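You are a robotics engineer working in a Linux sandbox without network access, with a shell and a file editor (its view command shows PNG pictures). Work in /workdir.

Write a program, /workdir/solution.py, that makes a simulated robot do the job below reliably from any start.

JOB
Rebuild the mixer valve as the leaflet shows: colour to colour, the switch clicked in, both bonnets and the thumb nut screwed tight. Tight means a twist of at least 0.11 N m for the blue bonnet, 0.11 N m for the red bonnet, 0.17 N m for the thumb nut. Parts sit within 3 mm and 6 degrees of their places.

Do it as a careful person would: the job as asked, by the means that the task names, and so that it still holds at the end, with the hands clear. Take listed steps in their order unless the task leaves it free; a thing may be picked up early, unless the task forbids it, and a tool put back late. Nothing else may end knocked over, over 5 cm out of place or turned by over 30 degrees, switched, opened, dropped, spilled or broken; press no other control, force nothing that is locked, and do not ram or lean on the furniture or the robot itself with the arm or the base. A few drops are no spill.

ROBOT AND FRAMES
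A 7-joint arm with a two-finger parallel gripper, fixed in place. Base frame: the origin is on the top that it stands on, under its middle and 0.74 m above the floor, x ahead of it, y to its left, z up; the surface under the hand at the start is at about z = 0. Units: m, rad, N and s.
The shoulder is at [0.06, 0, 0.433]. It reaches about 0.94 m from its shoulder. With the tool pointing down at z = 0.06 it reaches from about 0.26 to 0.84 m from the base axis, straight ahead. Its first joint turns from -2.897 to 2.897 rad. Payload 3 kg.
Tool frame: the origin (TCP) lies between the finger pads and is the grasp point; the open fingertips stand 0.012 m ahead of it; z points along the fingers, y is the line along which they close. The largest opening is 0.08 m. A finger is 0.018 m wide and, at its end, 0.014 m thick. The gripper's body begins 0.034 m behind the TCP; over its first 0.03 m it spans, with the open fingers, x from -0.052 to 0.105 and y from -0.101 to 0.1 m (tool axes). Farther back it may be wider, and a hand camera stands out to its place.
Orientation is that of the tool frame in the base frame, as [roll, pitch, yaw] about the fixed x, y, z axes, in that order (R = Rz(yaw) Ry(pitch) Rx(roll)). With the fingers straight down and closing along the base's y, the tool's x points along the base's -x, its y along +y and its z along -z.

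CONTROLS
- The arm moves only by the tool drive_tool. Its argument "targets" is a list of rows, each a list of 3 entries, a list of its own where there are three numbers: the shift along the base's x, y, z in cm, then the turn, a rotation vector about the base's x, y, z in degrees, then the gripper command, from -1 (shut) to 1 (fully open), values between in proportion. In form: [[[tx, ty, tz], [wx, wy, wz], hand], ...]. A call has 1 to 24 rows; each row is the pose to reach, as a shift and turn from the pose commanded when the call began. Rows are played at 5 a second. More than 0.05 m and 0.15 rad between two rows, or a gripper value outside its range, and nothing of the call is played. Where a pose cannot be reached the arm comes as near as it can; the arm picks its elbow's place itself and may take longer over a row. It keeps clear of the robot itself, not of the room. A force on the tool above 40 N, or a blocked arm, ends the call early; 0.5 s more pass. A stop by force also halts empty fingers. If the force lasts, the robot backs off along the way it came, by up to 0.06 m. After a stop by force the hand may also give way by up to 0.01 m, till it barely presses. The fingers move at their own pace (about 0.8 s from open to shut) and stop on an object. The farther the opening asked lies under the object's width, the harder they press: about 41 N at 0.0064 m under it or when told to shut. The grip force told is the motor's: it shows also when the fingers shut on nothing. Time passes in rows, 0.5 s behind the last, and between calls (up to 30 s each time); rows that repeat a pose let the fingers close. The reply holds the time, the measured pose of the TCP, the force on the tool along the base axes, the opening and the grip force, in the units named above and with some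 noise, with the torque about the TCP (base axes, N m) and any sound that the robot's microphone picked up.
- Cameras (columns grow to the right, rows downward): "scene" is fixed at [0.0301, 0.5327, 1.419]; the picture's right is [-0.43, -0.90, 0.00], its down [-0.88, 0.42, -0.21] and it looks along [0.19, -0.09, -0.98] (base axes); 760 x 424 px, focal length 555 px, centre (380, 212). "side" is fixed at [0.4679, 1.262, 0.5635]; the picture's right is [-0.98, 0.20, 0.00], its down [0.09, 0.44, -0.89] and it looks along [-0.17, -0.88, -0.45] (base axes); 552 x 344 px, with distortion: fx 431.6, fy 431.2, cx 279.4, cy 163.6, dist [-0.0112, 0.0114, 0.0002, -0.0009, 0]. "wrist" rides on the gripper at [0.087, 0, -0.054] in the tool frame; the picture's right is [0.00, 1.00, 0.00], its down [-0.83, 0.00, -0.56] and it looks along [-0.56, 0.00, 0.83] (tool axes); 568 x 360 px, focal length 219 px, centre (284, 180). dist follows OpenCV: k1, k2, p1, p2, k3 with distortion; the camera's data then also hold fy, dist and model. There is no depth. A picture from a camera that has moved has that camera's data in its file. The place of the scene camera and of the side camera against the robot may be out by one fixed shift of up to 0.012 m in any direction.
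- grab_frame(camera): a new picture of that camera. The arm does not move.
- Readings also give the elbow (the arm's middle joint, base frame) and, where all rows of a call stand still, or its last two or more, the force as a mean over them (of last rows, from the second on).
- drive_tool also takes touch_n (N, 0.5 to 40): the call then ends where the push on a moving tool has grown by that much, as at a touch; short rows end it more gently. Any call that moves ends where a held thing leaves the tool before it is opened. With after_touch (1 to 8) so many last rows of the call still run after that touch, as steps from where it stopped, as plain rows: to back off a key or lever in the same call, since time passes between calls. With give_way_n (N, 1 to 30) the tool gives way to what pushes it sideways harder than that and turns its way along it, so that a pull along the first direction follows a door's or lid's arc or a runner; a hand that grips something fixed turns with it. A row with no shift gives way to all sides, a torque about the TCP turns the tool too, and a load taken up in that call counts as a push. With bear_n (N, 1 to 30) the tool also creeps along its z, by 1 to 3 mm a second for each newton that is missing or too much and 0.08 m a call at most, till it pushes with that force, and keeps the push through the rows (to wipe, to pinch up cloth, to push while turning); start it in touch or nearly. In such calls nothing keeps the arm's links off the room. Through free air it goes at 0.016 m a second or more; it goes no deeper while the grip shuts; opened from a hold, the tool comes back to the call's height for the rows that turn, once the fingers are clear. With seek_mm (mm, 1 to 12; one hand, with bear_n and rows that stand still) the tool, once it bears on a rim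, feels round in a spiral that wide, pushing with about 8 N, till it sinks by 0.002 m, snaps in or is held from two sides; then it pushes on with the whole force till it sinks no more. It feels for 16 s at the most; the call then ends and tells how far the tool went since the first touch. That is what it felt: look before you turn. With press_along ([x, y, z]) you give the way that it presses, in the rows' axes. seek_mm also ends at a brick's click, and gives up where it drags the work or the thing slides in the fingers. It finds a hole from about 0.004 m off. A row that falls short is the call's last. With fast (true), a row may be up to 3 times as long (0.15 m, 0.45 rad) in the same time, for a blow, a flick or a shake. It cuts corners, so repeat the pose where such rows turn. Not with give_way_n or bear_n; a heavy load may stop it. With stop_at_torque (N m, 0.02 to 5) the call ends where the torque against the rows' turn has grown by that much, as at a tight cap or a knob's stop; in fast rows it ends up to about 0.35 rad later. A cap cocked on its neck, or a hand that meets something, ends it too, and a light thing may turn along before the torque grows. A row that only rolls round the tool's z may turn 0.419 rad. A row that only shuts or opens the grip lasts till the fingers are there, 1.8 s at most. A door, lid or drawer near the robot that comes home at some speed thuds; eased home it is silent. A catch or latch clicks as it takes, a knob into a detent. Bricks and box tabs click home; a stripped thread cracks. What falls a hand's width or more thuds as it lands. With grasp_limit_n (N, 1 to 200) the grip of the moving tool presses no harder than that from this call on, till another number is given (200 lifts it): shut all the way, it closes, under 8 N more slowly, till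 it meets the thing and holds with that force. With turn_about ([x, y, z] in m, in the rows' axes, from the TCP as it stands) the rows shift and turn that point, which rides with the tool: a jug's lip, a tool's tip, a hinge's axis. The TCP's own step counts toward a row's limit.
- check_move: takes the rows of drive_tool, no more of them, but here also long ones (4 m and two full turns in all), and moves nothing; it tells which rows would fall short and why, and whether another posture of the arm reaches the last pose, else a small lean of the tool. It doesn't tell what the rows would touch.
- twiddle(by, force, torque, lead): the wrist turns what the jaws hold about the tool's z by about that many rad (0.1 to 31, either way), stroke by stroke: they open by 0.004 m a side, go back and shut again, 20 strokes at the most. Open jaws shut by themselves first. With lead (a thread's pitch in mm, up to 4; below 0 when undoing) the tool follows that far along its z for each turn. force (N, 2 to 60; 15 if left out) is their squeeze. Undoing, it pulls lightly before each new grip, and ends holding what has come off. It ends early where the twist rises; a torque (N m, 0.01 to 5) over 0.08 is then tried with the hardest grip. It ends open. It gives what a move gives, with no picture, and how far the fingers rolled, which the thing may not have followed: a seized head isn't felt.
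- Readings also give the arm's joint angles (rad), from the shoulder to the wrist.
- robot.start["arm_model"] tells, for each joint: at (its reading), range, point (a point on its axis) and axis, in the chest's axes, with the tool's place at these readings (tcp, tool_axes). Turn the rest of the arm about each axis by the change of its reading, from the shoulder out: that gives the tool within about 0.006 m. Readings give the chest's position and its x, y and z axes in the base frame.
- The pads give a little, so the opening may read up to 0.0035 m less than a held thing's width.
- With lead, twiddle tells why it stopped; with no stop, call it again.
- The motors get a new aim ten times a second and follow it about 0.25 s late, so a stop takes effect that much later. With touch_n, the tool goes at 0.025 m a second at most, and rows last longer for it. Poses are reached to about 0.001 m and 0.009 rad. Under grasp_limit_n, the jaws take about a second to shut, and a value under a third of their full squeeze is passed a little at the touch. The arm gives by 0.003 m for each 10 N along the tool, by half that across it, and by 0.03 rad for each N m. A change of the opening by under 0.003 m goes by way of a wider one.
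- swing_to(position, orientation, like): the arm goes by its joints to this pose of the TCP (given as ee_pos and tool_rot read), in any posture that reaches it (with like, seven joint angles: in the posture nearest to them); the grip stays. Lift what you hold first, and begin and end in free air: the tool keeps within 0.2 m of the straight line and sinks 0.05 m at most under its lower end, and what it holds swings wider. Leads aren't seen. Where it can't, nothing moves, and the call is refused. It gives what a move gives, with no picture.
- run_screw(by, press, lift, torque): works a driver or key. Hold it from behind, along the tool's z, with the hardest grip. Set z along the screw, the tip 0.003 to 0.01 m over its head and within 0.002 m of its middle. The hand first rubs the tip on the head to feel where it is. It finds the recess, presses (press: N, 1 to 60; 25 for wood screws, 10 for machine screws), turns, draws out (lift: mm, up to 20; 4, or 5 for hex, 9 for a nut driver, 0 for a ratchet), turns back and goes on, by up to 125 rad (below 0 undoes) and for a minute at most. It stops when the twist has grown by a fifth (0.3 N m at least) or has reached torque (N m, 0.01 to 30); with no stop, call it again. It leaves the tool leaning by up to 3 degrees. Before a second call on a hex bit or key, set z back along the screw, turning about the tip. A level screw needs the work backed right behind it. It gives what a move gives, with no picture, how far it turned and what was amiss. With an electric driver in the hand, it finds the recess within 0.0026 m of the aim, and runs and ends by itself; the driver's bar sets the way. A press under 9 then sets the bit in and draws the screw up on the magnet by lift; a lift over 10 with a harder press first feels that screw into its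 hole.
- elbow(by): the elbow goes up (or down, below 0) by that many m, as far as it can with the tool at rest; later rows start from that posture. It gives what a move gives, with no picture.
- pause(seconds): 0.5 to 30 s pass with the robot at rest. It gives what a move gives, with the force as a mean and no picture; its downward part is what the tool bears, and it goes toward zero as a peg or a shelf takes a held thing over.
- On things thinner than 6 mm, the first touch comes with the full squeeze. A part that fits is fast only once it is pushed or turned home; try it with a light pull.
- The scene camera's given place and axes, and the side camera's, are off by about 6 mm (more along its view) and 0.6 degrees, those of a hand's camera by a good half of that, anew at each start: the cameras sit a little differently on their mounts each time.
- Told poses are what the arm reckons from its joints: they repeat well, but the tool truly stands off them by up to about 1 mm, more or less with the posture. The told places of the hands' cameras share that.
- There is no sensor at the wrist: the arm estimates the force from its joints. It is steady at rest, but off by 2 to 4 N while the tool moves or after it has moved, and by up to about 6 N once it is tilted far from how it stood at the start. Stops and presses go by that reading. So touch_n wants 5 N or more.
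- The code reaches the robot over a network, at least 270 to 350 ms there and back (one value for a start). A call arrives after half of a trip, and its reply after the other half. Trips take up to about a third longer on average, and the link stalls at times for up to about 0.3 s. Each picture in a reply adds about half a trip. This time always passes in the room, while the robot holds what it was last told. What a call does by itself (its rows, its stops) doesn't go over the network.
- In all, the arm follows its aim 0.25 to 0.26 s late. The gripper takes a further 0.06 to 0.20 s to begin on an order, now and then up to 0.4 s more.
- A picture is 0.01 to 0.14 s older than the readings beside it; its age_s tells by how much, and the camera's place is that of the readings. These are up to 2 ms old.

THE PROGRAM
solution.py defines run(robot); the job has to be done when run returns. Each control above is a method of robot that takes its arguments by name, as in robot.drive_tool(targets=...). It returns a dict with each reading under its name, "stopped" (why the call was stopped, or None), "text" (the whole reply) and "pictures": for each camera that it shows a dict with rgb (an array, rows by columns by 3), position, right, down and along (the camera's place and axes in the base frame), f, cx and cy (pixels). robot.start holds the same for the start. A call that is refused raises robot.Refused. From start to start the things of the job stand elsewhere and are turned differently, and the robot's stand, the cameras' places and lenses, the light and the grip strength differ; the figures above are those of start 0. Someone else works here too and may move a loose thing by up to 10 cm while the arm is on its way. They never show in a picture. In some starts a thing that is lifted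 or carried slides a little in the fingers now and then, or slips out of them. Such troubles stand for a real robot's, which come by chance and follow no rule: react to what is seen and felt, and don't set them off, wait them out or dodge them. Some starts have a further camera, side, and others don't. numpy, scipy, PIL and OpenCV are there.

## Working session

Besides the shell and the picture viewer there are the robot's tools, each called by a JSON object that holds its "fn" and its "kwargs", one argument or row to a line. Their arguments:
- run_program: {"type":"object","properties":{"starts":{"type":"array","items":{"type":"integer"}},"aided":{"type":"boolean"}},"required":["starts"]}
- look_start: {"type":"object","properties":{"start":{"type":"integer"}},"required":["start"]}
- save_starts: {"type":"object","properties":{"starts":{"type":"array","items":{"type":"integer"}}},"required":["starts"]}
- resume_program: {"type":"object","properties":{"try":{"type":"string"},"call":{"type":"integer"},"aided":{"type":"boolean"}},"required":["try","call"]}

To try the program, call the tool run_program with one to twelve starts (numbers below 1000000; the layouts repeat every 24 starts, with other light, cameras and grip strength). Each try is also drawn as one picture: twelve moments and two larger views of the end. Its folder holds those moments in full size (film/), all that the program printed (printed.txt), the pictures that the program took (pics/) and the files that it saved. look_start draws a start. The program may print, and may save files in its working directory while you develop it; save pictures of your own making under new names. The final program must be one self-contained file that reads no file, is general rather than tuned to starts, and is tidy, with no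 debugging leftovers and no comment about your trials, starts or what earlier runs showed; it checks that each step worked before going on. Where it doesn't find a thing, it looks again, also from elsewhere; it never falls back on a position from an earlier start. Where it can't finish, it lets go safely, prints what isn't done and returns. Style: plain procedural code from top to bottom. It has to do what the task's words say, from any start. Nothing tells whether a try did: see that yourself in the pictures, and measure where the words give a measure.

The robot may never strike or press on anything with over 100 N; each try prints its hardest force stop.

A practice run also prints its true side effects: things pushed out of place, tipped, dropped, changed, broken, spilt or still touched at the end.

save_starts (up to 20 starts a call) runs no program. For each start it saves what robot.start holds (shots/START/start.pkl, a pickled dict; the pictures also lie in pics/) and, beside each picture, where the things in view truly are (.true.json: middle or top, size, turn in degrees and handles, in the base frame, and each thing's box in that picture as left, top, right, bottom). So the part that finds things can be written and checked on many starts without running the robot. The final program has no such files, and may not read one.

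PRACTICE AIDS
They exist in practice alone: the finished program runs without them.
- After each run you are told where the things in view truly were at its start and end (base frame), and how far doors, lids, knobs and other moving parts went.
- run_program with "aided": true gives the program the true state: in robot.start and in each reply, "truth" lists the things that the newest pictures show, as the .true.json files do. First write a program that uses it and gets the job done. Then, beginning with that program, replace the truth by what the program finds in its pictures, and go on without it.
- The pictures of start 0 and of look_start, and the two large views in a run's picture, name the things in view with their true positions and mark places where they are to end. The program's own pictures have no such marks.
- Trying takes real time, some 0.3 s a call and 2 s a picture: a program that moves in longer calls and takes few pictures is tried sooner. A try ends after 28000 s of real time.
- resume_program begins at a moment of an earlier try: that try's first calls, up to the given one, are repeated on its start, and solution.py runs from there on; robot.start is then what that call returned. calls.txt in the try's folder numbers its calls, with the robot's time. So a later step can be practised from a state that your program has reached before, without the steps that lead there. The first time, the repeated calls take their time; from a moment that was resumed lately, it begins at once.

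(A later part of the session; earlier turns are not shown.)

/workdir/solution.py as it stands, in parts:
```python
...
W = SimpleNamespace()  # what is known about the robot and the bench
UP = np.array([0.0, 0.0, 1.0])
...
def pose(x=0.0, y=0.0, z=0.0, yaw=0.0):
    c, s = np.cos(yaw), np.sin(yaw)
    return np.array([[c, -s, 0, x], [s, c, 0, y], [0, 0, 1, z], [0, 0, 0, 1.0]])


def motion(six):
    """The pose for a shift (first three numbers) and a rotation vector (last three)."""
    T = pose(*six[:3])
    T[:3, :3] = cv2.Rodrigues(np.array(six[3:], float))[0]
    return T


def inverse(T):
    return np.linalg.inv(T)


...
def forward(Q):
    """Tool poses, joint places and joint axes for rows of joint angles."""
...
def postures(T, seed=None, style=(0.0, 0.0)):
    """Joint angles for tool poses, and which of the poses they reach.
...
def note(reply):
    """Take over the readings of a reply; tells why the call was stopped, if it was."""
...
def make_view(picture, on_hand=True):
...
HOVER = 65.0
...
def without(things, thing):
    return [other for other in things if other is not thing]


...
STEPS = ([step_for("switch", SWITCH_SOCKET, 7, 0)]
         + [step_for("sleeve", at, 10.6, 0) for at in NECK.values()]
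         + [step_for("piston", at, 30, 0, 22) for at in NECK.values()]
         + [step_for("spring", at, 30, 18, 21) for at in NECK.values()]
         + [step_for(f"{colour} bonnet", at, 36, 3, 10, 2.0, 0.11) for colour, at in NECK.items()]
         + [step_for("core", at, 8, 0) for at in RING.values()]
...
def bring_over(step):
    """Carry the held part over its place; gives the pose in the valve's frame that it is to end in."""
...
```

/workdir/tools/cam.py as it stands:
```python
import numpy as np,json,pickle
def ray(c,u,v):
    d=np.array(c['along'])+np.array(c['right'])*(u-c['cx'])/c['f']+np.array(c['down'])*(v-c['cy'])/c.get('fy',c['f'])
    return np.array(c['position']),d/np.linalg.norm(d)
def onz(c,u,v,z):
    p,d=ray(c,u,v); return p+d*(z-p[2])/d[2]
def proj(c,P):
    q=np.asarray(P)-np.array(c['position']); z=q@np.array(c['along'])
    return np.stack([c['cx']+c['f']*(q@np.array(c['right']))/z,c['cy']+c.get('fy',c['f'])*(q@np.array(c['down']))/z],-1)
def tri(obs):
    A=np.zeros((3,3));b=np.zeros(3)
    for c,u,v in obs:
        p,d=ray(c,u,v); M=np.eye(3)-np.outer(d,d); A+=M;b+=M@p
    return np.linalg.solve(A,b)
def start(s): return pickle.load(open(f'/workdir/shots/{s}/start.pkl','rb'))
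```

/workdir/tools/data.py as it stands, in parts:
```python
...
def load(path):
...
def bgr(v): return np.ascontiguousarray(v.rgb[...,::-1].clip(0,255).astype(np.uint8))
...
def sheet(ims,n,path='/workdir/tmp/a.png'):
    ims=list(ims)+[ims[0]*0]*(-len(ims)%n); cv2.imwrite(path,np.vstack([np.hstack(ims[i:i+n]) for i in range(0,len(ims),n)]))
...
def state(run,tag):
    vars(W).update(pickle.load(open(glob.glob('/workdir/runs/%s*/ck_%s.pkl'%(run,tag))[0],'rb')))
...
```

```bash
cd /workdir; ls runs/050_start112 | head; cat runs/050_start112/printed.txt | tail -30; for r in runs/049_start*; do echo $r; sed -n '/STEP 16/,/STEP 17/p' $r/dev.txt | grep -E "twiddle|twist|!" | cut -c1-150; done
```

```text
calls.txt
film
film.png
pics
printed.txt
solution.py
Stopped: the nut does not screw tight
Not done: nut, tile
runs/049_start1003
[473 1036]     ! None stopped in row 6: the force on the tool changed by as much a
[474 1042]     ! None stopped in row 4: it sank and bears again, or is held from t
[479 1054]   twiddle None [1.59 1.23] down 0.50 turned 2.5 q7 0.62
[483 1102]   twiddle None [1.08 1.02] down 2.53 turned 12.5 q7 0.18
[487 1148]   twiddle None [1.29 1.04] down 2.57 turned 22.5 q7 0.12
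[491 1194]   twiddle None [1.41 0.86] down 6.15 turned 32.5 q7 0.12
[493 1246]     ! None the twist at the wrist rose to the torque asked for
[495 1247]   twiddle the twist at [1.11 0.77] down 6.29 turned 39.2 q7 -0.91
[498 1253]     ! None stopped in row 3: the torque grew by the amount asked; the c
[498 1253]   twist 0.31 True at 0.27 grip 45.2
[502 1258]     ! None stopped in row 3: the torque grew by the amount asked; the c
[502 1258]   twist 0.25 True at 0.07 grip 45.2
[506 1263]     ! None stopped in row 3: the torque grew by the amount asked; the c
[506 1263]   twist 0.21 True at 0.15 grip 45.4
runs/049_start1010
[448 1028]     ! None stopped in row 7: the force on the tool changed by as much a
[453 1040]   twiddle None [-0.54 -0.29] down 0.53 turned 2.5 q7 -0.19
[457 1084]   twiddle None [-0.17 -0.32] down 2.12 turned 12.5 q7 0.06
[461 1130]   twiddle None [ 0.05 -0.23] down 4.12 turned 22.5 q7 0.08
[465 1174]   twiddle None [-0.37 -0.47] down 6.00 turned 32.5 q7 0.09
[469 1222]   twiddle None [ 0.45 -0.24] down 5.53 turned 42.5 q7 0.08
[472 1228]   twist 0.31 False at 0.60 grip 23.0
[476 1235]   twist 0.25 False at 0.60 grip 23.2
[480 1242]     ! None stopped in row 4: the torque grew by the amount asked; the c
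[480 1242]   twist 0.21 True at 0.23 grip 23.0
[485 1288]   twiddle None [-0.08 -0.46] down 4.20 turned 52.5 q7 0.08
[488 1294]     ! None stopped in row 3: the torque grew by the amount asked; the c
[488 1294]   twist 0.31 True at 0.25 grip 23.5
[492 1299]     ! None stopped in row 4: the torque grew by the amount asked; the c
[492 1299]   twist 0.25 True at 0.23 grip 22.8
[496 1305]     ! None stopped in row 4: the torque grew by the amount asked; the c
[496 1305]   twist 0.21 True at 0.24 grip 22.8
runs/049_start1014
[433 944]     ! None stopped in row 17: the held thing left the tool; the command
[674 1446]     ! None stopped in row 7: the force on the tool changed by as much a
[679 1458]   twiddle None [-0.21 -0.5 ] down 0.96 turned 2.5 q7 -0.40
[683 1503]   twiddle None [ 0.04 -0.44] down 1.37 turned 12.5 q7 0.14
[687 1548]   twiddle None [-0.6   0.08] down 4.16 turned 22.5 q7 0.12
[691 1594]   twiddle None [-0.2   0.13] down 6.24 turned 32.5 q7 0.08
[695 1641]   twiddle None [ 0.06 -0.21] down 5.09 turned 42.5 q7 0.06
[698 1647]     ! None stopped in row 4: the torque grew by the amount asked; the c
[698 1647]   twist 0.31 True at 0.38 grip 34.3
[702 1652]     ! None stopped in row 2: the torque grew by the amount asked; the c
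[702 1652]   twist 0.25 True at 0.01 grip 34.1
[706 1658]     ! None stopped in row 2: the torque grew by the amount asked; the c
[706 1658]   twist 0.21 True at 0.06 grip 34.1
runs/049_start1043
[593 1258]     ! None stopped in row 7: the force on the tool changed by as much a
[598 1270]   twiddle None [ 0.76 -0.24] down 0.54 turned 2.5 q7 -0.03
[602 1317]   twiddle None [ 0.26 -0.19] down 2.89 turned 12.5 q7 -0.01
[606 1364]   twiddle None [ 0.5  -0.32] down 4.79 turned 22.5 q7 0.08
[610 1410]   twiddle None [0.11 0.41] down 6.10 turned 32.5 q7 0.08
[612 1454]     ! None the twist at the wrist rose to the torque asked for
[614 1456]   twiddle the twist at [ 0.35 -0.1 ] down 6.60 turned 40.2 q7 0.74
[617 1463]     ! None stopped in row 5: the torque grew by the amount asked; the c
[617 1463]   twist 0.31 True at 0.45 grip 39.5
[621 1468]     ! None stopped in row 2: the torque grew by the amount asked; the c
[621 1468]   twist 0.25 True at 0.01 grip 40.0
[625 1473]     ! None stopped in row 2: the torque grew by the amount asked; the c
[625 1473]   twist 0.21 True at 0.01 grip 39.7
runs/049_start1058
[471 1030]     ! None stopped in row 7: the force on the tool changed by as much a
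[476 1042]   twiddle None [0.86 0.63] down 0.30 turned 2.5 q7 -0.47
[480 1088]   twiddle None [0.45 0.59] down 2.38 turned 12.5 q7 0.10
[484 1134]   twiddle None [1.2 0.6] down 5.14 turned 22.5 q7 0.10
[488 1181]   twiddle None [0.49 0.46] down 5.81 turned 32.5 q7 0.09
[492 1229]   twiddle None [0.48 0.49] down 6.52 turned 42.5 q7 1.92
[495 1238]     ! None stopped in row 5: the torque grew by the amount asked; the c
[495 1238]   twist 0.31 True at 0.35 grip 42.2
[499 1244]     ! None stopped in row 3: the torque grew by the amount asked; the c
[499 1244]   twist 0.25 True at 0.07 grip 42.6
[503 1249]     ! None stopped in row 2: the torque grew by the amount asked; the c
[503 1249]   twist 0.21 True at 0.03 grip 41.8
runs/049_start1066
[519 1109]     ! None stopped in row 7: the force on the tool changed by as much a
[524 1121]   twiddle None [-0.21  0.69] down 0.28 turned 2.5 q7 0.76
[528 1168]   twiddle None [0.24 0.49] down 2.15 turned 12.5 q7 0.29
[532 1216]   twiddle None [-0.03  0.44] down 3.87 turned 22.5 q7 0.13
[536 1263]   twiddle None [-0.05  0.66] down 5.74 turned 32.5 q7 0.07
[540 1313]   twiddle None [-0.55  0.63] down 5.75 turned 42.5 q7 0.08
[543 1319]     ! None stopped in row 3: the torque grew by the amount asked; the c
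[543 1319]   twist 0.31 True at 0.27 grip 39.3
[547 1324]     ! None stopped in row 3: the torque grew by the amount asked; the c
[547 1324]   twist 0.25 True at 0.07 grip 39.5
[551 1329]     ! None stopped in row 3: the torque grew by the amount asked; the c
[551 1329]   twist 0.21 True at 0.24 grip 40.3
runs/049_start1072
[474 1003]     ! None stopped in row 8: the force on the tool changed by as much a
[479 1015]   twiddle None [1.13 0.34] down 0.22 turned 2.5 q7 1.44
[483 1061]   twiddle None [ 0.4  -0.43] down 2.76 turned 12.5 q7 0.23
[487 1105]   twiddle None [-0.26 -0.44] down 4.58 turned 22.5 q7 0.16
[491 1150]   twiddle None [ 0.38 -0.22] down 6.72 turned 32.5 q7 0.09
[493 1200]     ! None the twist at the wrist rose to the torque asked for
[495 1202]   twiddle the twist at [ 0.4  -0.41] down 6.30 turned 40.4 q7 0.15
[498 1207]     ! None stopped in row 3: the torque grew by the amount asked; the c
[498 1207]   twist 0.31 True at 0.13 grip 22.3
[502 1212]     ! None stopped in row 3: the torque grew by the amount asked; the c
[502 1212]   twist 0.25 True at 0.19 grip 22.1
[506 1218]     ! None stopped in row 3: the torque grew by the amount asked; the c
[506 1218]   twist 0.21 True at 0.13 grip 21.9
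runs/049_start1076
[460 995]     ! None stopped in row 9: the force on the tool changed by as much a
[465 1007]   twiddle None [ 0.11 -0.65] down 0.55 turned 2.5 q7 1.57
[469 1055]   twiddle None [-0.15 -0.41] down 3.29 turned 12.5 q7 0.09
[473 1100]   twiddle None [-0.42 -0.56] down 3.58 turned 22.5 q7 0.08
[477 1144]   twiddle None [-0.25 -0.44] down 7.39 turned 32.5 q7 0.10
[479 1181]     ! None the twist at the wrist rose to the torque asked for
[481 1182]   twiddle the twist at [ 0.17 -0.26] down 6.97 turned 37.8 q7 0.86
[484 1190]     ! None stopped in row 5: the torque grew by the amount asked; the c
[484 1190]   twist 0.31 True at 0.44 grip 30.0
[488 1195]     ! None stopped in row 2: the torque grew by the amount asked; the c
[488 1195]   twist 0.25 True at 0.04 grip 30.1
[492 1200]     ! None stopped in row 2: the torque grew by the amount asked; the c
[492 1200]   twist 0.21 True at 0.01 grip 30.1
runs/049_start1095
[530 1133]     ! None stopped in row 8: the force on the tool changed by as much a
[544 1157]     ! None stopped in row 8: the force on the tool changed by as much a
[549 1169]   twiddle None [0.19 1.01] down 0.15 turned 2.5 q7 1.33
[553 1215]   twiddle None [-0.09  0.32] down 1.75 turned 12.5 q7 0.21
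[557 1259]   twiddle None [0.01 0.16] down 4.27 turned 22.5 q7 0.13
[561 1304]   twiddle None [0.29 0.32] down 6.40 turned 32.5 q7 0.07
[563 1351]     ! None the twist at the wrist rose to the torque asked for
[565 1352]   twiddle the twist at [0.09 0.14] down 7.04 turned 38.7 q7 -0.46
[568 1358]   twist 0.31 False at 0.61 grip 28.0
[572 1364]   twist 0.25 False at 0.61 grip 27.5
[576 1370]     ! None stopped in row 4: the torque grew by the amount asked; the c
[576 1370]   twist 0.21 True at 0.21 grip 28.3
runs/049_start1114
[496 1078]     ! None stopped in row 7: the force on the tool changed by as much a
[501 1090]   twiddle None [ 0.19 -1.12] down 0.39 turned 2.5 q7 -0.34
[505 1135]   twiddle None [ 0.04 -0.41] down 1.17 turned 12.5 q7 0.13
[509 1182]   twiddle None [ 0.22 -0.58] down 3.53 turned 22.5 q7 0.08
[513 1228]   twiddle None [ 0.52 -0.68] down 5.95 turned 32.5 q7 0.07
[515 1277]     ! None the twist at the wrist rose to the torque asked for
[517 1279]   twiddle the twist at [-0.24 -0.79] down 6.44 turned 40.0 q7 -0.23
[520 1284]     ! None stopped in row 4: the torque grew by the amount asked; the c
[520 1284]   twist 0.31 True at 0.21 grip 34.3
[524 1289]     ! None stopped in row 3: the torque grew by the amount asked; the c
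[524 1289]   twist 0.25 True at 0.21 grip 35.6
[528 1295]     ! None stopped in row 3: the torque grew by the amount asked; the c
[528 1295]   twist 0.21 True at 0.21 grip 35.1
```

```bash
cd /workdir; cat runs/050_start115/printed.txt; sed -n '385,445p' runs/050_start115/calls.txt | tr '\n' ';'; echo; ls runs/050_start115/pics | tail -60 | tr '\n' ' '; cat tools/data.py | head -80; cat tmp/t50.py; cat tools/devlib.py
```

```text
Trouble: no clear way for the arm
Trouble: the red coil slipped out of the fingers
Trouble: no clear way for the arm
Trouble: no clear way for the arm
Trouble: no clear way for the arm
Trouble: no clear way for the arm
Trouble: no clear way for the arm
Stopped: one step went wrong again and again
Trouble: no clear way for the arm
Not done: red coil, blue coil, yoke, nut, tile
385 856.3 s swing_to;386 857.7 s swing_to;387 858.0 s grab_frame;388 859.8 s swing_to;389 861.6 s swing_to;390 861.9 s grab_frame;391 864.2 s swing_to;392 864.5 s grab_frame;393 869.9 s swing_to;394 870.2 s grab_frame;395 890.3 s drive_tool;396 896.0 s swing_to;397 897.8 s swing_to;398 898.1 s grab_frame;399 900.8 s drive_tool;400 902.8 s drive_tool;401 903.0 s grab_frame;402 905.0 s drive_tool;403 905.2 s grab_frame;404 908.0 s drive_tool;405 910.1 s swing_to;406 911.9 s swing_to;407 913.7 s drive_tool;408 916.3 s drive_tool;409 917.7 s drive_tool;410 919.5 s drive_tool;411 921.3 s swing_to;412 923.3 s swing_to;413 923.6 s grab_frame;414 926.9 s swing_to;415 927.2 s grab_frame;416 928.9 s swing_to;417 929.2 s grab_frame;418 930.4 s swing_to;419 930.7 s grab_frame;420 935.0 s drive_tool;421 939.3 s swing_to;422 941.0 s swing_to;423 941.3 s grab_frame;424 943.9 s drive_tool;425 945.9 s drive_tool;426 946.2 s grab_frame;427 947.6 s drive_tool;428 947.9 s grab_frame;429 950.7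 s drive_tool;430 953.5 s drive_tool;431 956.9 s drive_tool;432 959.7 s drive_tool;433 962.9 s drive_tool;434 970.8 s drive_tool;435 976.1 s drive_tool;436 977.3 s drive_tool;437 981.3 s drive_tool;
370_wrist.json 370_wrist.png 372_wrist.json 372_wrist.png 375_wrist.json 375_wrist.png 380_wrist.json 380_wrist.png 384_wrist.json 384_wrist.png 388_wrist.json 388_wrist.png 390_wrist.json 390_wrist.png 398_wrist.json 398_wrist.png 401_wrist.json 401_wrist.png 403_wrist.json 403_wrist.png 405_wrist.json 405_wrist.png 411_wrist.json 411_wrist.png 416_wrist.json 416_wrist.png 419_wrist.json 419_wrist.png 421_wrist.json 421_wrist.png 427_wrist.json 427_wrist.png 430_wrist.json 430_wrist.png 433_wrist.json 433_wrist.png 435_wrist.json 435_wrist.png 437_wrist.json 437_wrist.png 442_wrist.json 442_wrist.png 445_wrist.json 445_wrist.png 447_wrist.json 447_wrist.png 457_wrist.json 457_wrist.png 459_wrist.json 459_wrist.png 461_wrist.json 461_wrist.png 463_wrist.json 463_wrist.png 468_wrist.json 468_wrist.png 471_wrist.json 471_wrist.png 473_wrist.json 473_wrist.png import sys,pickle,glob,time; sys.path[:0]=['/workdir','/workdir/tools']
import solution as S
from solution import *
np.set_printoptions(precision=2,suppress=True,linewidth=170)
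NAMES={'ceramic sleeve':'sleeve','white piston':'piston','flow spring':'spring','steel core':'core','brass tube':'tube','steel yoke':'yoke','cola tile':'tile','thumb nut':'nut'}
def load(path):
    d=pickle.load(open(path,'rb'))
    class R: start=d['start']
    begin(R); W.mount_error=d['mount']; W.valve=make_thing('valve',VALVE,d['valve'])
    old=S.spot_leaflet; S.spot_leaflet=lambda v:(d['leaflet'],1); place_leaflet([]); S.spot_leaflet=old
    for v in d['cal']+d['views']: v.rgb=v.rgb.astype(np.float32); v.edges=edge_map(v.rgb,v.grain); v.unknown=np.ones_like(v.rgb[...,0])
    W.view=d['views'][-1]; W.bench_tint=bench_tint(d['cal'][0])
    T={}
    for t in d['truth']:
        for x in (t['things'] if isinstance(t,dict) else t or []):
            T[(NAMES.get(x['name'],x['name']),tuple(np.round(np.array(x['centre'])*1000)))]=x
    d['true']=[(k[0],np.array(k[1]),np.radians(x['yaw'])) for k,x in T.items()]
    return d
def files(): return sorted(glob.glob('/workdir/runs/*/survey.pkl'),key=lambda p:int(p.split('start')[1].split('/')[0]))
def bgr(v): return np.ascontiguousarray(v.rgb[...,::-1].clip(0,255).astype(np.uint8))
def crop(v,point,half,size=300,draw=()):
    """zoomed crop about a 3d point, half width in mm; draw: (shape,T) edges"""
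    c=project(v,point); depth=carry(inverse(camera_of(v)),point)[2]; k=size/2/(half*v.f/depth)
    M=np.array([[k,0,size/2-k*c[0]],[0,k,size/2-k*c[1]]])
    im=cv2.warpAffine(v.rgb[...,::-1],M,(size,size),flags=cv2.INTER_CUBIC)
    im=(255*(im.clip(0,255)/255)**0.7).astype(np.uint8).copy()
    for shape,T in draw:
        p,_=seen_edges(v,shape,T,[],1.5)
        for u in project(v,p,T): cv2.circle(im,tuple(int(round(a)) for a in M@np.r_[u,1]),1,(255,0,255),-1)
    return im
def sheet(ims,n,path='/workdir/tmp/a.png'):
    ims=list(ims)+[ims[0]*0]*(-len(ims)%n); cv2.imwrite(path,np.vstack([np.hstack(ims[i:i+n]) for i in range(0,len(ims),n)]))
def view(run,n):
    v=pickle.load(open(glob.glob('/workdir/runs/%s*/views/%03d.pkl'%(run,n))[0],'rb')); W.mount_error=v.mount
    v.raw=v.rgb; v.rgb=cv2.GaussianBlur(v.rgb.astype(np.float32),(0,0),0.5); v.edges=edge_map(v.rgb,v.grain); v.unknown=np.ones_like(v.rgb[...,0]); return v
def state(run,tag):
    vars(W).update(pickle.load(open(glob.glob('/workdir/runs/%s*/ck_%s.pkl'%(run,tag))[0],'rb')))
def tip(v,size=300,half=32,draw=()):
    return crop(v,carry(v.tool,[0,0,18]),half,size,draw)
import sys,os,json; sys.path.insert(0,'/workdir/tools')
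from data import *
import solution, devlib
solution.dev=lambda *a:None
state('042_start106','6'); W.first_views=devlib.first_views('/workdir/runs/042_start106'); W.valve_views=W.first_views[1:7]
fs=sorted(glob.glob('runs/040_start106/pics/*_wrist.png'))[1:]
calls=[int(l.split()[0]) for l in open('runs/040_start106/calls.txt') if 'grab' in l]
def mk(f):
    j=json.load(open(f[:-3]+'json')); j['rgb']=cv2.imread(f)[...,::-1]; W.width=12; return make_view(j)
pics={c:f for c,f in zip(calls,fs)}
def views(a,b): return [mk(pics[c]) for c in calls if a<=c<=b]
if __name__=='__main__':
    print([(c,pics[c][-13:-10]) for c in calls if c>178])
    for c in calls:
        if c>178: print(c,mk(pics[c]).tool[:3,3].round())
    print([(p.name,p.pose[:3,3].round()) for p in W.loose])
import sys,time,pickle,os,json
import numpy as np
from rec import Rec,slim
np.set_printoptions(precision=2,suppress=True,linewidth=200,legacy='1.25')
def checkpoint(W,tag,**more):
    d={k:v for k,v in vars(W).items() if k not in('robot','guesses','first_views','valve_views','setbacks')}; d['view']=slim(W.view); d['reply']={k:v for k,v in W.reply.items() if k!='pictures'}
    if tag=='s': pickle.dump([slim(v) for v in W.first_views],open('first_views.pkl','wb'))
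    d['more']=more; d['n']=W.robot.n
    pickle.dump(d,open('ck_%s.pkl'%tag,'wb'))
def resume(W,robot):
    if not os.path.exists('/workdir/tmp/resume.txt'): return None
    d=pickle.load(open(open('/workdir/tmp/resume.txt').read().strip(),'rb'))
    vars(W).update(d); W.first_views=first_views(os.path.dirname(open('/workdir/tmp/resume.txt').read().strip())); W.valve_views=W.first_views[1:7]; W.robot=robot; W.setbacks=(Exception,); robot.n=d['n']; return d['more']
def truth_of(robot):
    t=robot.truth[-1]; return t['things'] if isinstance(t,dict) else t or []
def show_truth(W,dev,name):
    inv=np.linalg.inv(W.valve.pose)
    dev('  truth',[((inv@np.r_[np.array(t['centre'])*1000,1])[:3].round(1),t['tilt']) for t in truth_of(W.robot) if name in t['name'] and t['centre'][2]>0.08])
def first_views(folder):
    sys.path.insert(0,'/workdir'); import solution
    vs=pickle.load(open(folder+'/first_views.pkl','rb'))
    for v in vs: v.rgb=v.rgb.astype(np.float32); v.edges=solution.edge_map(v.rgb,v.grain); v.unknown=np.ones_like(v.rgb[...,0])
    ck=pickle.load(open(folder+'/ck_s.pkl','rb')); keep=dict(vars(solution.W)); vars(solution.W).update(ck); solution.blank_out(vs,ck['loose']); vars(solution.W).update(keep)
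    return vs
```

View /workdir/runs/050_start115/film.png

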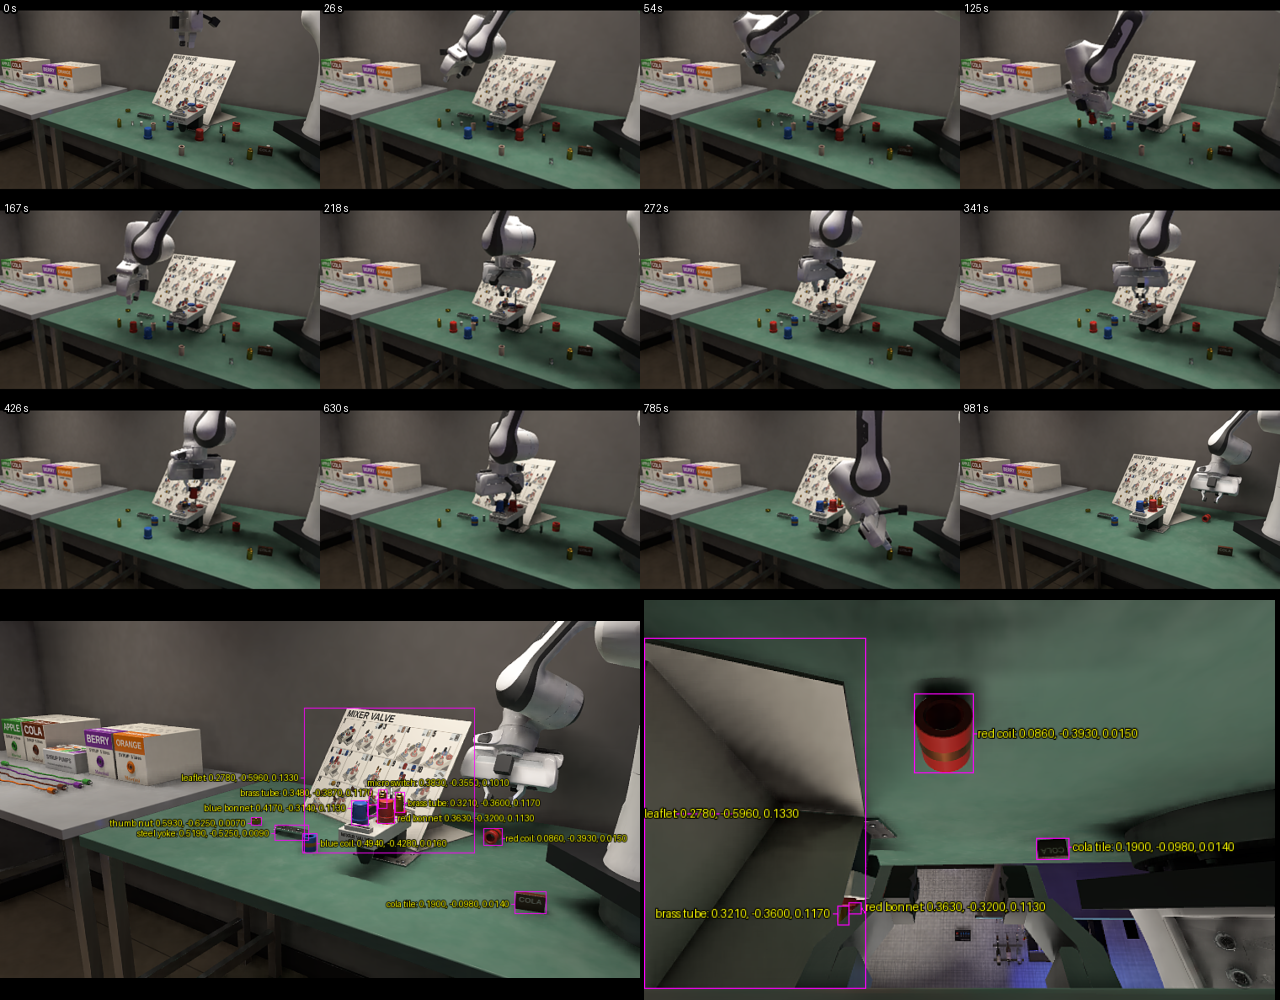

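```bash
cd /workdir; cat tools/fake.py; ls runs/050_start115/pics/*.json | sort -V | tail -22 | tr '\n' ' '; python3 - <<'E'
import json,glob
fs=sorted(glob.glob('runs/050_start115/pics/*_wrist.json'))
j=json.load(open(fs[-1])); print(j)
E
sed -n '/STEP 13/,/STEP 14/p' runs/049_start1003/dev.txt | cut -c1-260; sed -n '360,396p' runs/050_start115/calls.txt | tr '\n' ';'
```

```text
"""kinematic stand-in for planner tests"""
import sys,pickle; sys.path[:0]=['/workdir','/workdir/tools']
import solution as S
from solution import *
from cam import start
np.set_printoptions(precision=2,suppress=True,linewidth=170)
LAY=pickle.load(open('/workdir/tmp/layouts.pkl','rb'))
class Fake:
    class Refused(Exception): pass
    def __init__(s,n): s.start=start(n); s.q=np.array(s.start['joint angles']); s.swings=0; s.path=0
    def reply(s):
        T=forward(s.q[None])[0][0]
        return {'ee_pos':T[:3,3]/1000,'tool_rot':Rotation.from_matrix(T[:3,:3]).as_euler('xyz'),'joint angles':s.q,'grip_width':W.opening/1000,'contact_force':[0,0,0],'stopped':None,'text':''}
    def swing_to(s,position,orientation,like):
        s.path+=np.abs(np.array(like)-s.q).max(); s.q=np.array(like); s.swings+=1; return s.reply()
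    def grab_frame(s,camera):
        C=forward(s.q[None])[0][0]@MOUNT; p=dict(s.start['pictures']['wrist']); p.update(position=C[:3,3]/1000,right=C[:3,0],down=C[:3,1],along=C[:3,2]); return {'pictures':{'wrist':p}}
def setup(n):
    r=Fake(n); begin(r); T,Lf=LAY[n]; W.valve=make_thing('valve',VALVE,T)
    old=S.spot_leaflet; S.spot_leaflet=lambda v:(Lf,1); place_leaflet([]); S.spot_leaflet=old; look(); return r
runs/050_start115/pics/401_wrist.json runs/050_start115/pics/403_wrist.json runs/050_start115/pics/405_wrist.json runs/050_start115/pics/411_wrist.json runs/050_start115/pics/416_wrist.json runs/050_start115/pics/419_wrist.json runs/050_start115/pics/421_wrist.json runs/050_start115/pics/427_wrist.json runs/050_start115/pics/430_wrist.json runs/050_start115/pics/433_wrist.json runs/050_start115/pics/435_wrist.json runs/050_start115/pics/437_wrist.json runs/050_start115/pics/442_wrist.json runs/050_start115/pics/445_wrist.json runs/050_start115/pics/447_wrist.json runs/050_start115/pics/457_wrist.json runs/050_start115/pics/459_wrist.json runs/050_start115/pics/461_wrist.json runs/050_start115/pics/463_wrist.json runs/050_start115/pics/468_wrist.json runs/050_start115/pics/471_wrist.json runs/050_start115/pics/473_wrist.json {'position': [0.0192, -0.4422, 0.0238], 'right': [-0.6602, 0.7511, 0.0012], 'down': [0.3175, 0.2776, 0.9067], 'along': [0.6807, 0.5989, -0.4218], 'f': 219.3, 'cx': 284.0, 'cy': 180.0, 'age_s': 0.018}
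[391 881] == STEP 13 red coil
[395 887]   there red coil [ 0.3   0.81 -0.03] doubt 6.3
[398 892]   between [ 0.06 -0.42  0.87] z -1.27
[399 894]   shut 29.3 44.9 [ 1.4  0.7 -0.5]
[400 894]   in hand [-0.83 -0.03 -0.03] match 0.36 foot [-0.81 -0.03 30.95] axis [0.12 0.  ]
[400 894]   plans [(10, 9.0, 10.6), (8, 7.3, 10.1), (2, 8.0, 9.7), (9, 6.1, 8.8)]
[400 894]   carry [ 95.  95. 115. 145. 225. 225. 225. 205. 195. 185. 185. 185. 182.]
[402 902]   carried [ 0.6  -0.01 -0.2 ] [-0.19  0.01  0.17 -0.   -0.13  0.    0.1 ]
[403 902]   in hand [-0.02 -0.    0.06] match 0.35 foot [-0.83 -0.03 31.01] axis [0.12 0.  ]
[403 902]   valve [-0.21 -0.53  0.1   0.18] match 0.55
[406 912]     ! None stopped in row 9: the force on the tool changed by as much a
[406 912]   lower red coil True [-0.03 -0.17  7.38] [ 2.1  1.2 -0.3]
[409 915]   valve [-0.55 -0.7   0.11  0.32] match 0.49
[409 915]   seat red coil [-0.16  0.29 -1.27  0.32 -0.93  0.  ] match 0.52
[410 917]   truth [(array([20.2, -0.3, 25. ]), 0)]
[410 917] == STEP 14 blue coil
360 810.9 s drive_tool;361 811.2 s grab_frame;362 817.2 s drive_tool;363 817.5 s grab_frame;364 819.2 s drive_tool;365 824.5 s drive_tool;366 825.7 s drive_tool;367 827.1 s drive_tool;368 827.4 s grab_frame;369 829.0 s drive_tool;370 830.4 s drive_tool;371 832.3 s swing_to;372 834.1 s swing_to;373 834.4 s grab_frame;374 837.0 s drive_tool;375 839.1 s drive_tool;376 839.4 s grab_frame;377 841.0 s drive_tool;378 841.3 s grab_frame;379 846.1 s drive_tool;380 847.8 s drive_tool;381 848.8 s drive_tool;382 851.6 s drive_tool;383 853.5 s swing_to;384 853.8 s grab_frame;385 856.3 s swing_to;386 857.7 s swing_to;387 858.0 s grab_frame;388 859.8 s swing_to;389 861.6 s swing_to;390 861.9 s grab_frame;391 864.2 s swing_to;392 864.5 s grab_frame;393 869.9 s swing_to;394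 870.2 s grab_frame;395 890.3 s drive_tool;396 896.0 s swing_to;
```

```bash
cd /workdir; tools/build.sh dev/b1.py >/dev/null; cat > tmp/t60.py <<'E'
import sys,os,json; sys.path.insert(0,'/workdir/tools')
from data import *
import solution, devlib
solution.dev=lambda *a:None
state('049_start1003','13')
fs=sorted(glob.glob('runs/050_start115/pics/*_wrist.png'))[1:]
calls=[int(l.split()[0]) for l in open('runs/050_start115/calls.txt') if 'grab' in l]
print(len(fs),len(calls))
def mk(f):
    j=json.load(open(f[:-3]+'json')); j['rgb']=cv2.imread(f)[...,::-1]; W.width=12; return make_view(j)
pics={c:f for c,f in zip(calls[::-1],fs[::-1])}
if __name__=='__main__':
    print(W.valve.pose, [(t.name,t.pose[:3,3].round(),t.berth) for t in W.fixtures])
    ims=[]
    for c in calls:
        if c>370:
            v=mk(pics[c]); print(c,v.tool[:3,3].round(),'z',v.tool[:3,2].round(2),'x',v.tool[:3,0].round(2))
            im=cv2.resize(bgr(v),(397,252)); cv2.putText(im,str(c),(5,20),0,0.7,(0,255,255),2); ims.append(im)
    print([(p.name,p.pose[:3,3].round()) for p in W.loose])
    sheet(ims,4)
E
python3 tmp/t60.py; sed -n '/def place_leaflet/,/^def /p' src/4_room.py src/5_survey.py
```

```text
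123 123
[[  -0.71   -0.71    0.    334.03]
 [   0.71   -0.71    0.   -374.48]
 [   0.      0.      1.     89.03]
 [   0.      0.      0.      1.  ]] [('valve', array([ 334., -374.,   89.]), 0.0), ('leaflet', array([ 364., -546.,    0.]), 6), ('wall', array([ 332., -378.,   90.]), 5)]
373 [ 182. -305.   95.] z [ 0.  0. -1.] x [-0.  1.  0.]
376 [ 182. -303.   30.] z [-0.  0. -1.] x [-0.  1.  0.]
378 [ 182. -303.   30.] z [ 0.  0. -1.] x [-0.  1.  0.]
384 [ 222. -307.  136.] z [ 0.03  0.09 -1.  ] x [0.29 0.95 0.1 ]
387 [  97. -343.  136.] z [-0.08  0.06 -0.99] x [-0.77  0.63  0.1 ]
390 [ 237. -288.  136.] z [-0.09 -0.05 -0.99] x [-0.85 -0.51  0.1 ]
392 [ 291. -126.  118.] z [-0.35 -0.39 -0.85] x [-0.56 -0.64  0.53]
394 [ 219. -284.  137.] z [ 0.05 -0.08 -1.  ] x [ 0.54 -0.84  0.1 ]
398 [ 251. -312.   83.] z [ 0.03 -0.07 -1.  ] x [-0.42  0.9  -0.08]
401 [ 252. -311.   18.] z [ 0.03 -0.07 -1.  ] x [-0.41  0.91 -0.08]
403 [ 251. -312.   18.] z [ 0.04 -0.07 -1.  ] x [-0.41  0.91 -0.08]
413 [ 182. -233.  118.] z [-0.47  0.24 -0.85] x [-0.76  0.39  0.52]
415 [  60. -222.  118.] z [ 0.5   0.14 -0.85] x [0.82 0.23 0.52]
417 [  43. -341.  118.] z [ 0.52  0.06 -0.86] x [0.85 0.1  0.52]
419 [  43. -341.  118.] z [ 0.51  0.06 -0.86] x [0.85 0.1  0.52]
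423 [  78. -389.   84.] z [ 0.39  0.34 -0.86] x [-0.65 -0.56 -0.51]
426 [  96. -375.   22.] z [ 0.38  0.34 -0.86] x [-0.65 -0.57 -0.51]
428 [  96. -375.   22.] z [ 0.38  0.34 -0.86] x [-0.65 -0.57 -0.51]
[('red coil', array([ 183., -305.,   -1.])), ('yoke', array([ 520., -527.,   -1.])), ('nut', array([ 593., -627.,   -1.])), ('tile', array([190., -99.,  -0.])), ('blue coil', array([ 493., -428.,    0.]))]
def place_leaflet(views):
    T, score = spot_leaflet(views)
    if score < 0.06:
        return False
    behind = carry(inverse(W.valve.pose) @ T, skin(LEAFLET, 1e4))[:, 1].max() + 30
    W.leaflet = make_thing("leaflet", LEAFLET, T, 6)
    wall = make_thing("wall", [box(-900, 900, behind, behind + 300, -90, 900)], W.valve.pose, 5)
    W.fixtures = [W.valve, W.leaflet, wall]
    return True


def bench_tint(view):
```

View /workdir/tmp/a.png

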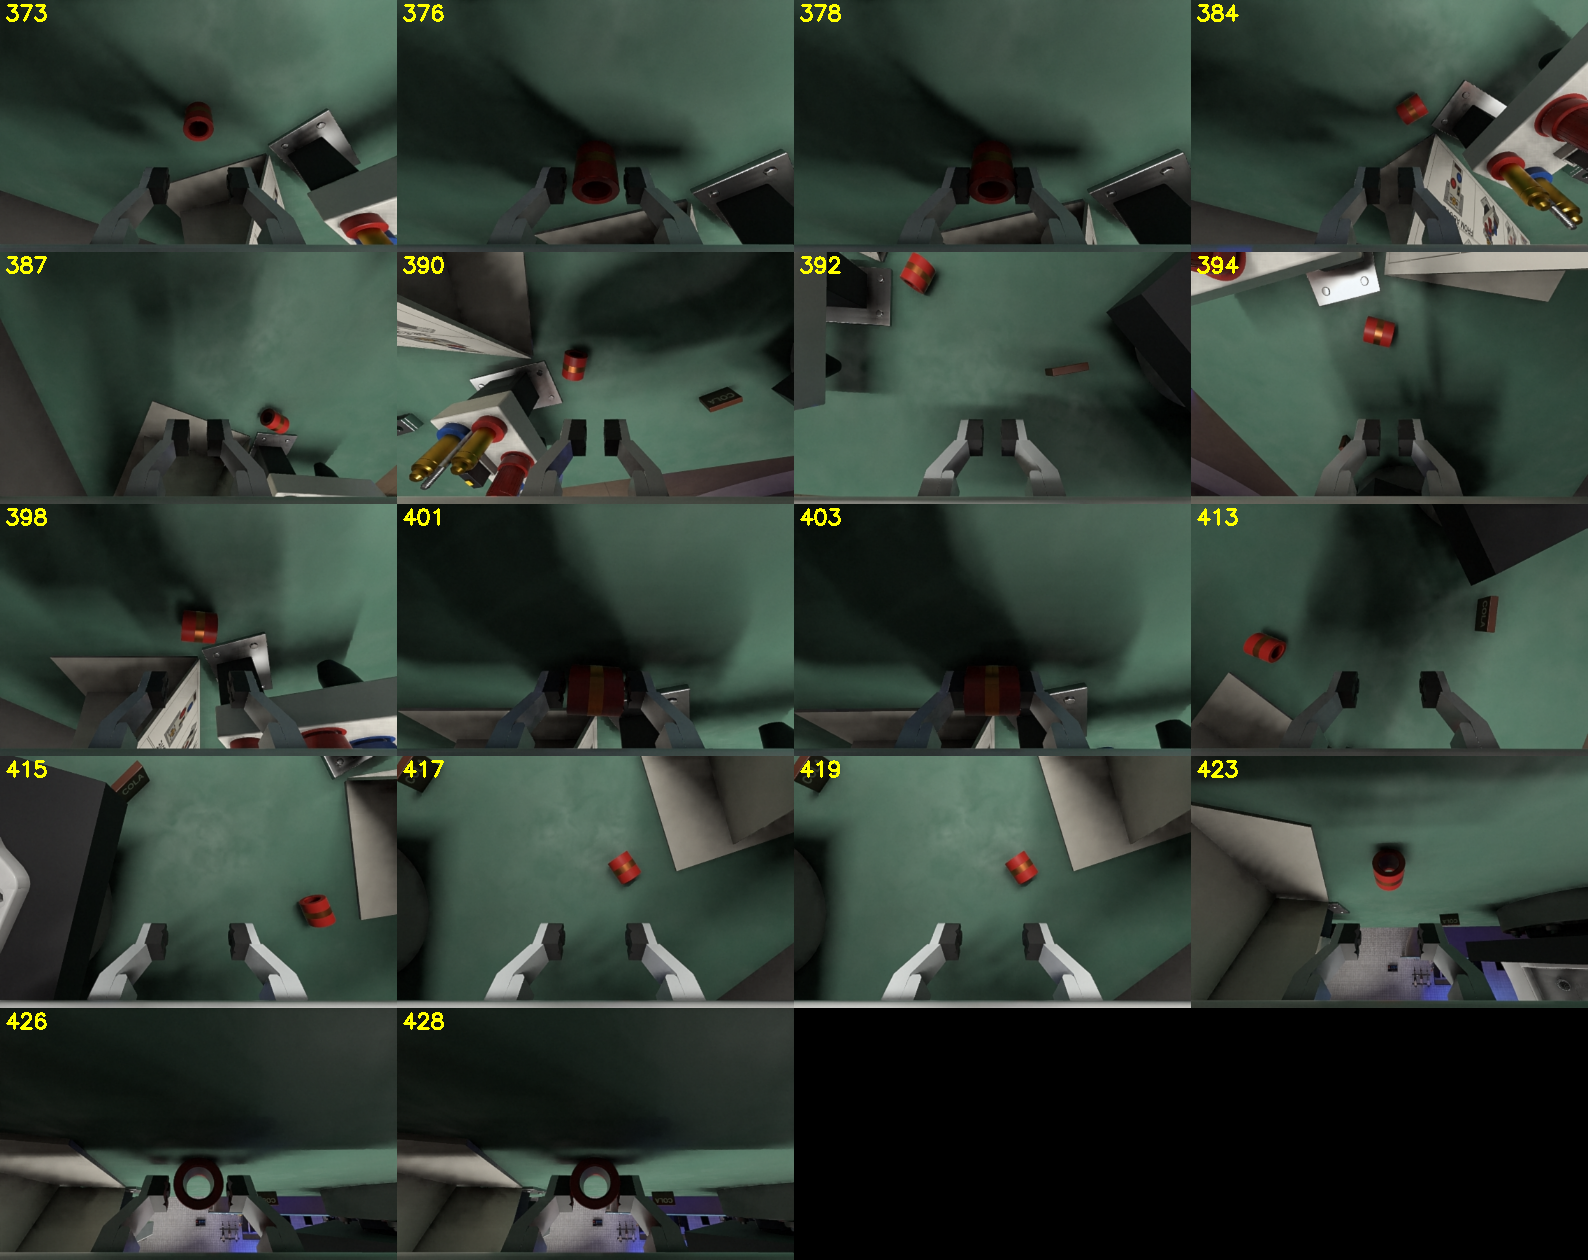

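```bash
cd /workdir; cat > tmp/t61.py <<'E'
import sys,os,json,time; sys.path.insert(0,'/workdir/tmp')
from t60 import *
import solution as S
S.dev=lambda *a:print('   dev',*a)
class Fake:
    class Refused(Exception): pass
    def __init__(s,q): s.q=np.array(q); s.n=0; s.w=30
    def reply(s):
        T=forward(s.q[None])[0][0]
        return {'ee_pos':(T[:3,3]-W.bias)/1000,'tool_rot':Rotation.from_matrix(T[:3,:3]).as_euler('xyz'),'joint angles':s.q,'grip_width':s.w/1000,'contact_force':[0,0,0],'stopped':None,'text':'','time_s':0}
    def swing_to(s,position,orientation,like):
        s.q=np.array(like); print('  swing',s.q); return s.reply()
    def drive_tool(s,targets,**k):
        A=W.aim
        for t,w,h in targets:
            T=motion(np.r_[0,0,0,np.radians(w)])@A; T[:3,3]=A[:3,3]+np.array(t)*10
            s.q=postures([T],s.q)[0][0]
        print('  drive',len(targets),s.q); return s.reply()
def hold(c,partpose,rest,style=(0,0)):
    v=mk(pics[c]); T=v.tool
    Q,ok=postures([T],style=style); print('q',Q[0],ok)
    W.robot=Fake(Q[0]); W.held=None; note(W.robot.reply())
    part=[p for p in W.loose if p.name=='red coil'][0]; W.loose=without(W.loose,part)
    W.held=part; W.grip=inverse(T)@partpose; W.rest=rest; W.opening=0; W.way_out=UP*HOVER
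if __name__=='__main__':
    print(W.leaflet.pose, W.bias, W.joint_range.T)
    hold(378,pose(182,-303,-1),np.eye(4))
    t=time.time(); bring_over(STEPS[13]); print(time.time()-t)
E
python3 tmp/t61.py; sed -n '/def spot_leaflet/,/^def place/p' src/4_room.py src/5_survey.py;  sed -n '/def measure_valve/,/^def [a-z_]*(/p' src/4_room.py src/5_survey.py
```

```text
123 123
[[  -0.44   -0.78   -0.45  363.64]
 [   0.9    -0.38   -0.22 -546.01]
 [   0.     -0.5     0.87    0.  ]
 [   0.      0.      0.      1.  ]] [ 0.69 -0.43  0.06] [[-2.8  -1.67 -2.8   0.52 -2.8  -0.52 -3.59]
 [ 2.8   1.67  2.8   2.98  2.8   3.06  2.02]]
q [-1.19  0.67  0.    2.74 -0.   -0.27  0.38] [ True]
   dev   plans [(8, 8.0, 10.7), (10, 8.2, 10.6), (2, 7.6, 9.3), (9, 5.7, 8.4)]
   dev   carry [ 95.  95. 125. 125. 125. 155. 175. 175. 185. 185. 185. 182.]
  drive 18 [-1.03  0.22  0.07  2.57 -0.05  0.34  0.4 ]
   dev   carried [ 0. -0.  0.] [-0.08  0.    0.07 -0.   -0.05  0.    0.04]
0.47020626068115234
def spot_leaflet(views):
    """The place at which the leaflet's rim is palest against what lies round it."""
    across, up = np.linspace(-1, 1, 9) * (LEAFLET_HALF - 20), np.linspace(20, LEAFLET_HEIGHT - 20, 6)
    rim = np.array([(x, 0, z) for x in across for z in (0, LEAFLET_HEIGHT)]
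                   + [(k * LEAFLET_HALF, 0, z) for k in (-1, 1) for z in up])
    outward = np.array([(0, 0, k) for _ in across for k in (-1, 1)] + [(k, 0, 0) for k in (-1, 1) for _ in up])
    pales = [cv2.blur(colours(view).pale, (3, 3)) for view in views]
    best, score = np.r_[W.valve.pose[:2, 3], yaw_of(W.valve.pose)], 0.0
    for half, cell, half_turn, turn in ((420, 24, 1.0, 0.1), (36, 8, 0.15, 0.03), (10, 2.5, 0.04, 0.01)):
        ticks = np.arange(-half, half + 1, cell)
        shifts = np.stack(np.meshgrid(ticks + best[0], ticks + best[1], [0]), -1).reshape(-1, 1, 3)
        found = []
        for yaw in best[2] + np.arange(-half_turn, half_turn + 1e-6, turn):
            inside, outside = (carry(leaflet_pose(0, 0, yaw), rim + k * outward * cell * 1.2) + shifts for k in (-1, 1))
            total = 0
            for view, pale in zip(views, pales):
                a, b = project(view, inside), project(view, outside)
                shown = in_picture(view, a) & in_picture(view, b)
                total = total + ((sample(pale, a) - sample(pale, b)) * shown).mean(1)
            found.append((total.max() / len(views), *shifts[total.argmax(), 0, :2], yaw))
        score, *best = max(found)
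    return leaflet_pose(*best), score


def aim(point, yaw, lean, distance, ray=(0.0, -0.15)):
    """The tool pose from which the hand camera has a point at that distance, along a ray of its picture."""
    T = hand_pose((0, 0, 0), yaw, lean)
    return shifted(T, point - carry(T @ MOUNT, unit(np.r_[ray, 1]) * distance))


def look_from(choices):
    """Take a picture from the first of the poses that the arm can get to."""
    Q, reached = postures(choices)
    free = clearance(choices, Q, hand_points(W.opening), all_things()) > 15
    for T, q in zip(np.array(choices)[reached & free], Q[reached & free]):
        try:
            travel(T, q)
        except NoWay:
            continue
        return look()
    raise NoWay("no place to look from")


def place_leaflet(views):
def measure_valve():
    """Look at the body from all round, to learn its exact place and how the hand camera truly sits."""
    views = [find_valve()]
    middle = carry(W.valve.pose, [0, -60, 0])
    for turn, lean, distance, ray in ((-1.6, 0, 185, (0.3, -0.2)), (-1.2, 0.5, 190, (-0.25, -0.1)),
                                      (0, 0, 180, (-0.3, -0.2)), (1.5, 0, 175, (0, -0.1)),
                                      (2.1, 0.45, 200, (0.2, 0)), (3.0, 0, 185, (0.1, -0.3))):
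        yaw = bearing(middle) + np.pi + turn
        views.append(look_from([aim(middle, yaw, lean * k, distance + more, ray)
                                for k, more in ((1, 0), (1, 30), (0.5, 50), (0, 90))]))
    W.valve_views = views[1:]
    calibrate(W.valve_views)
    return views


def calibrate(views):
```

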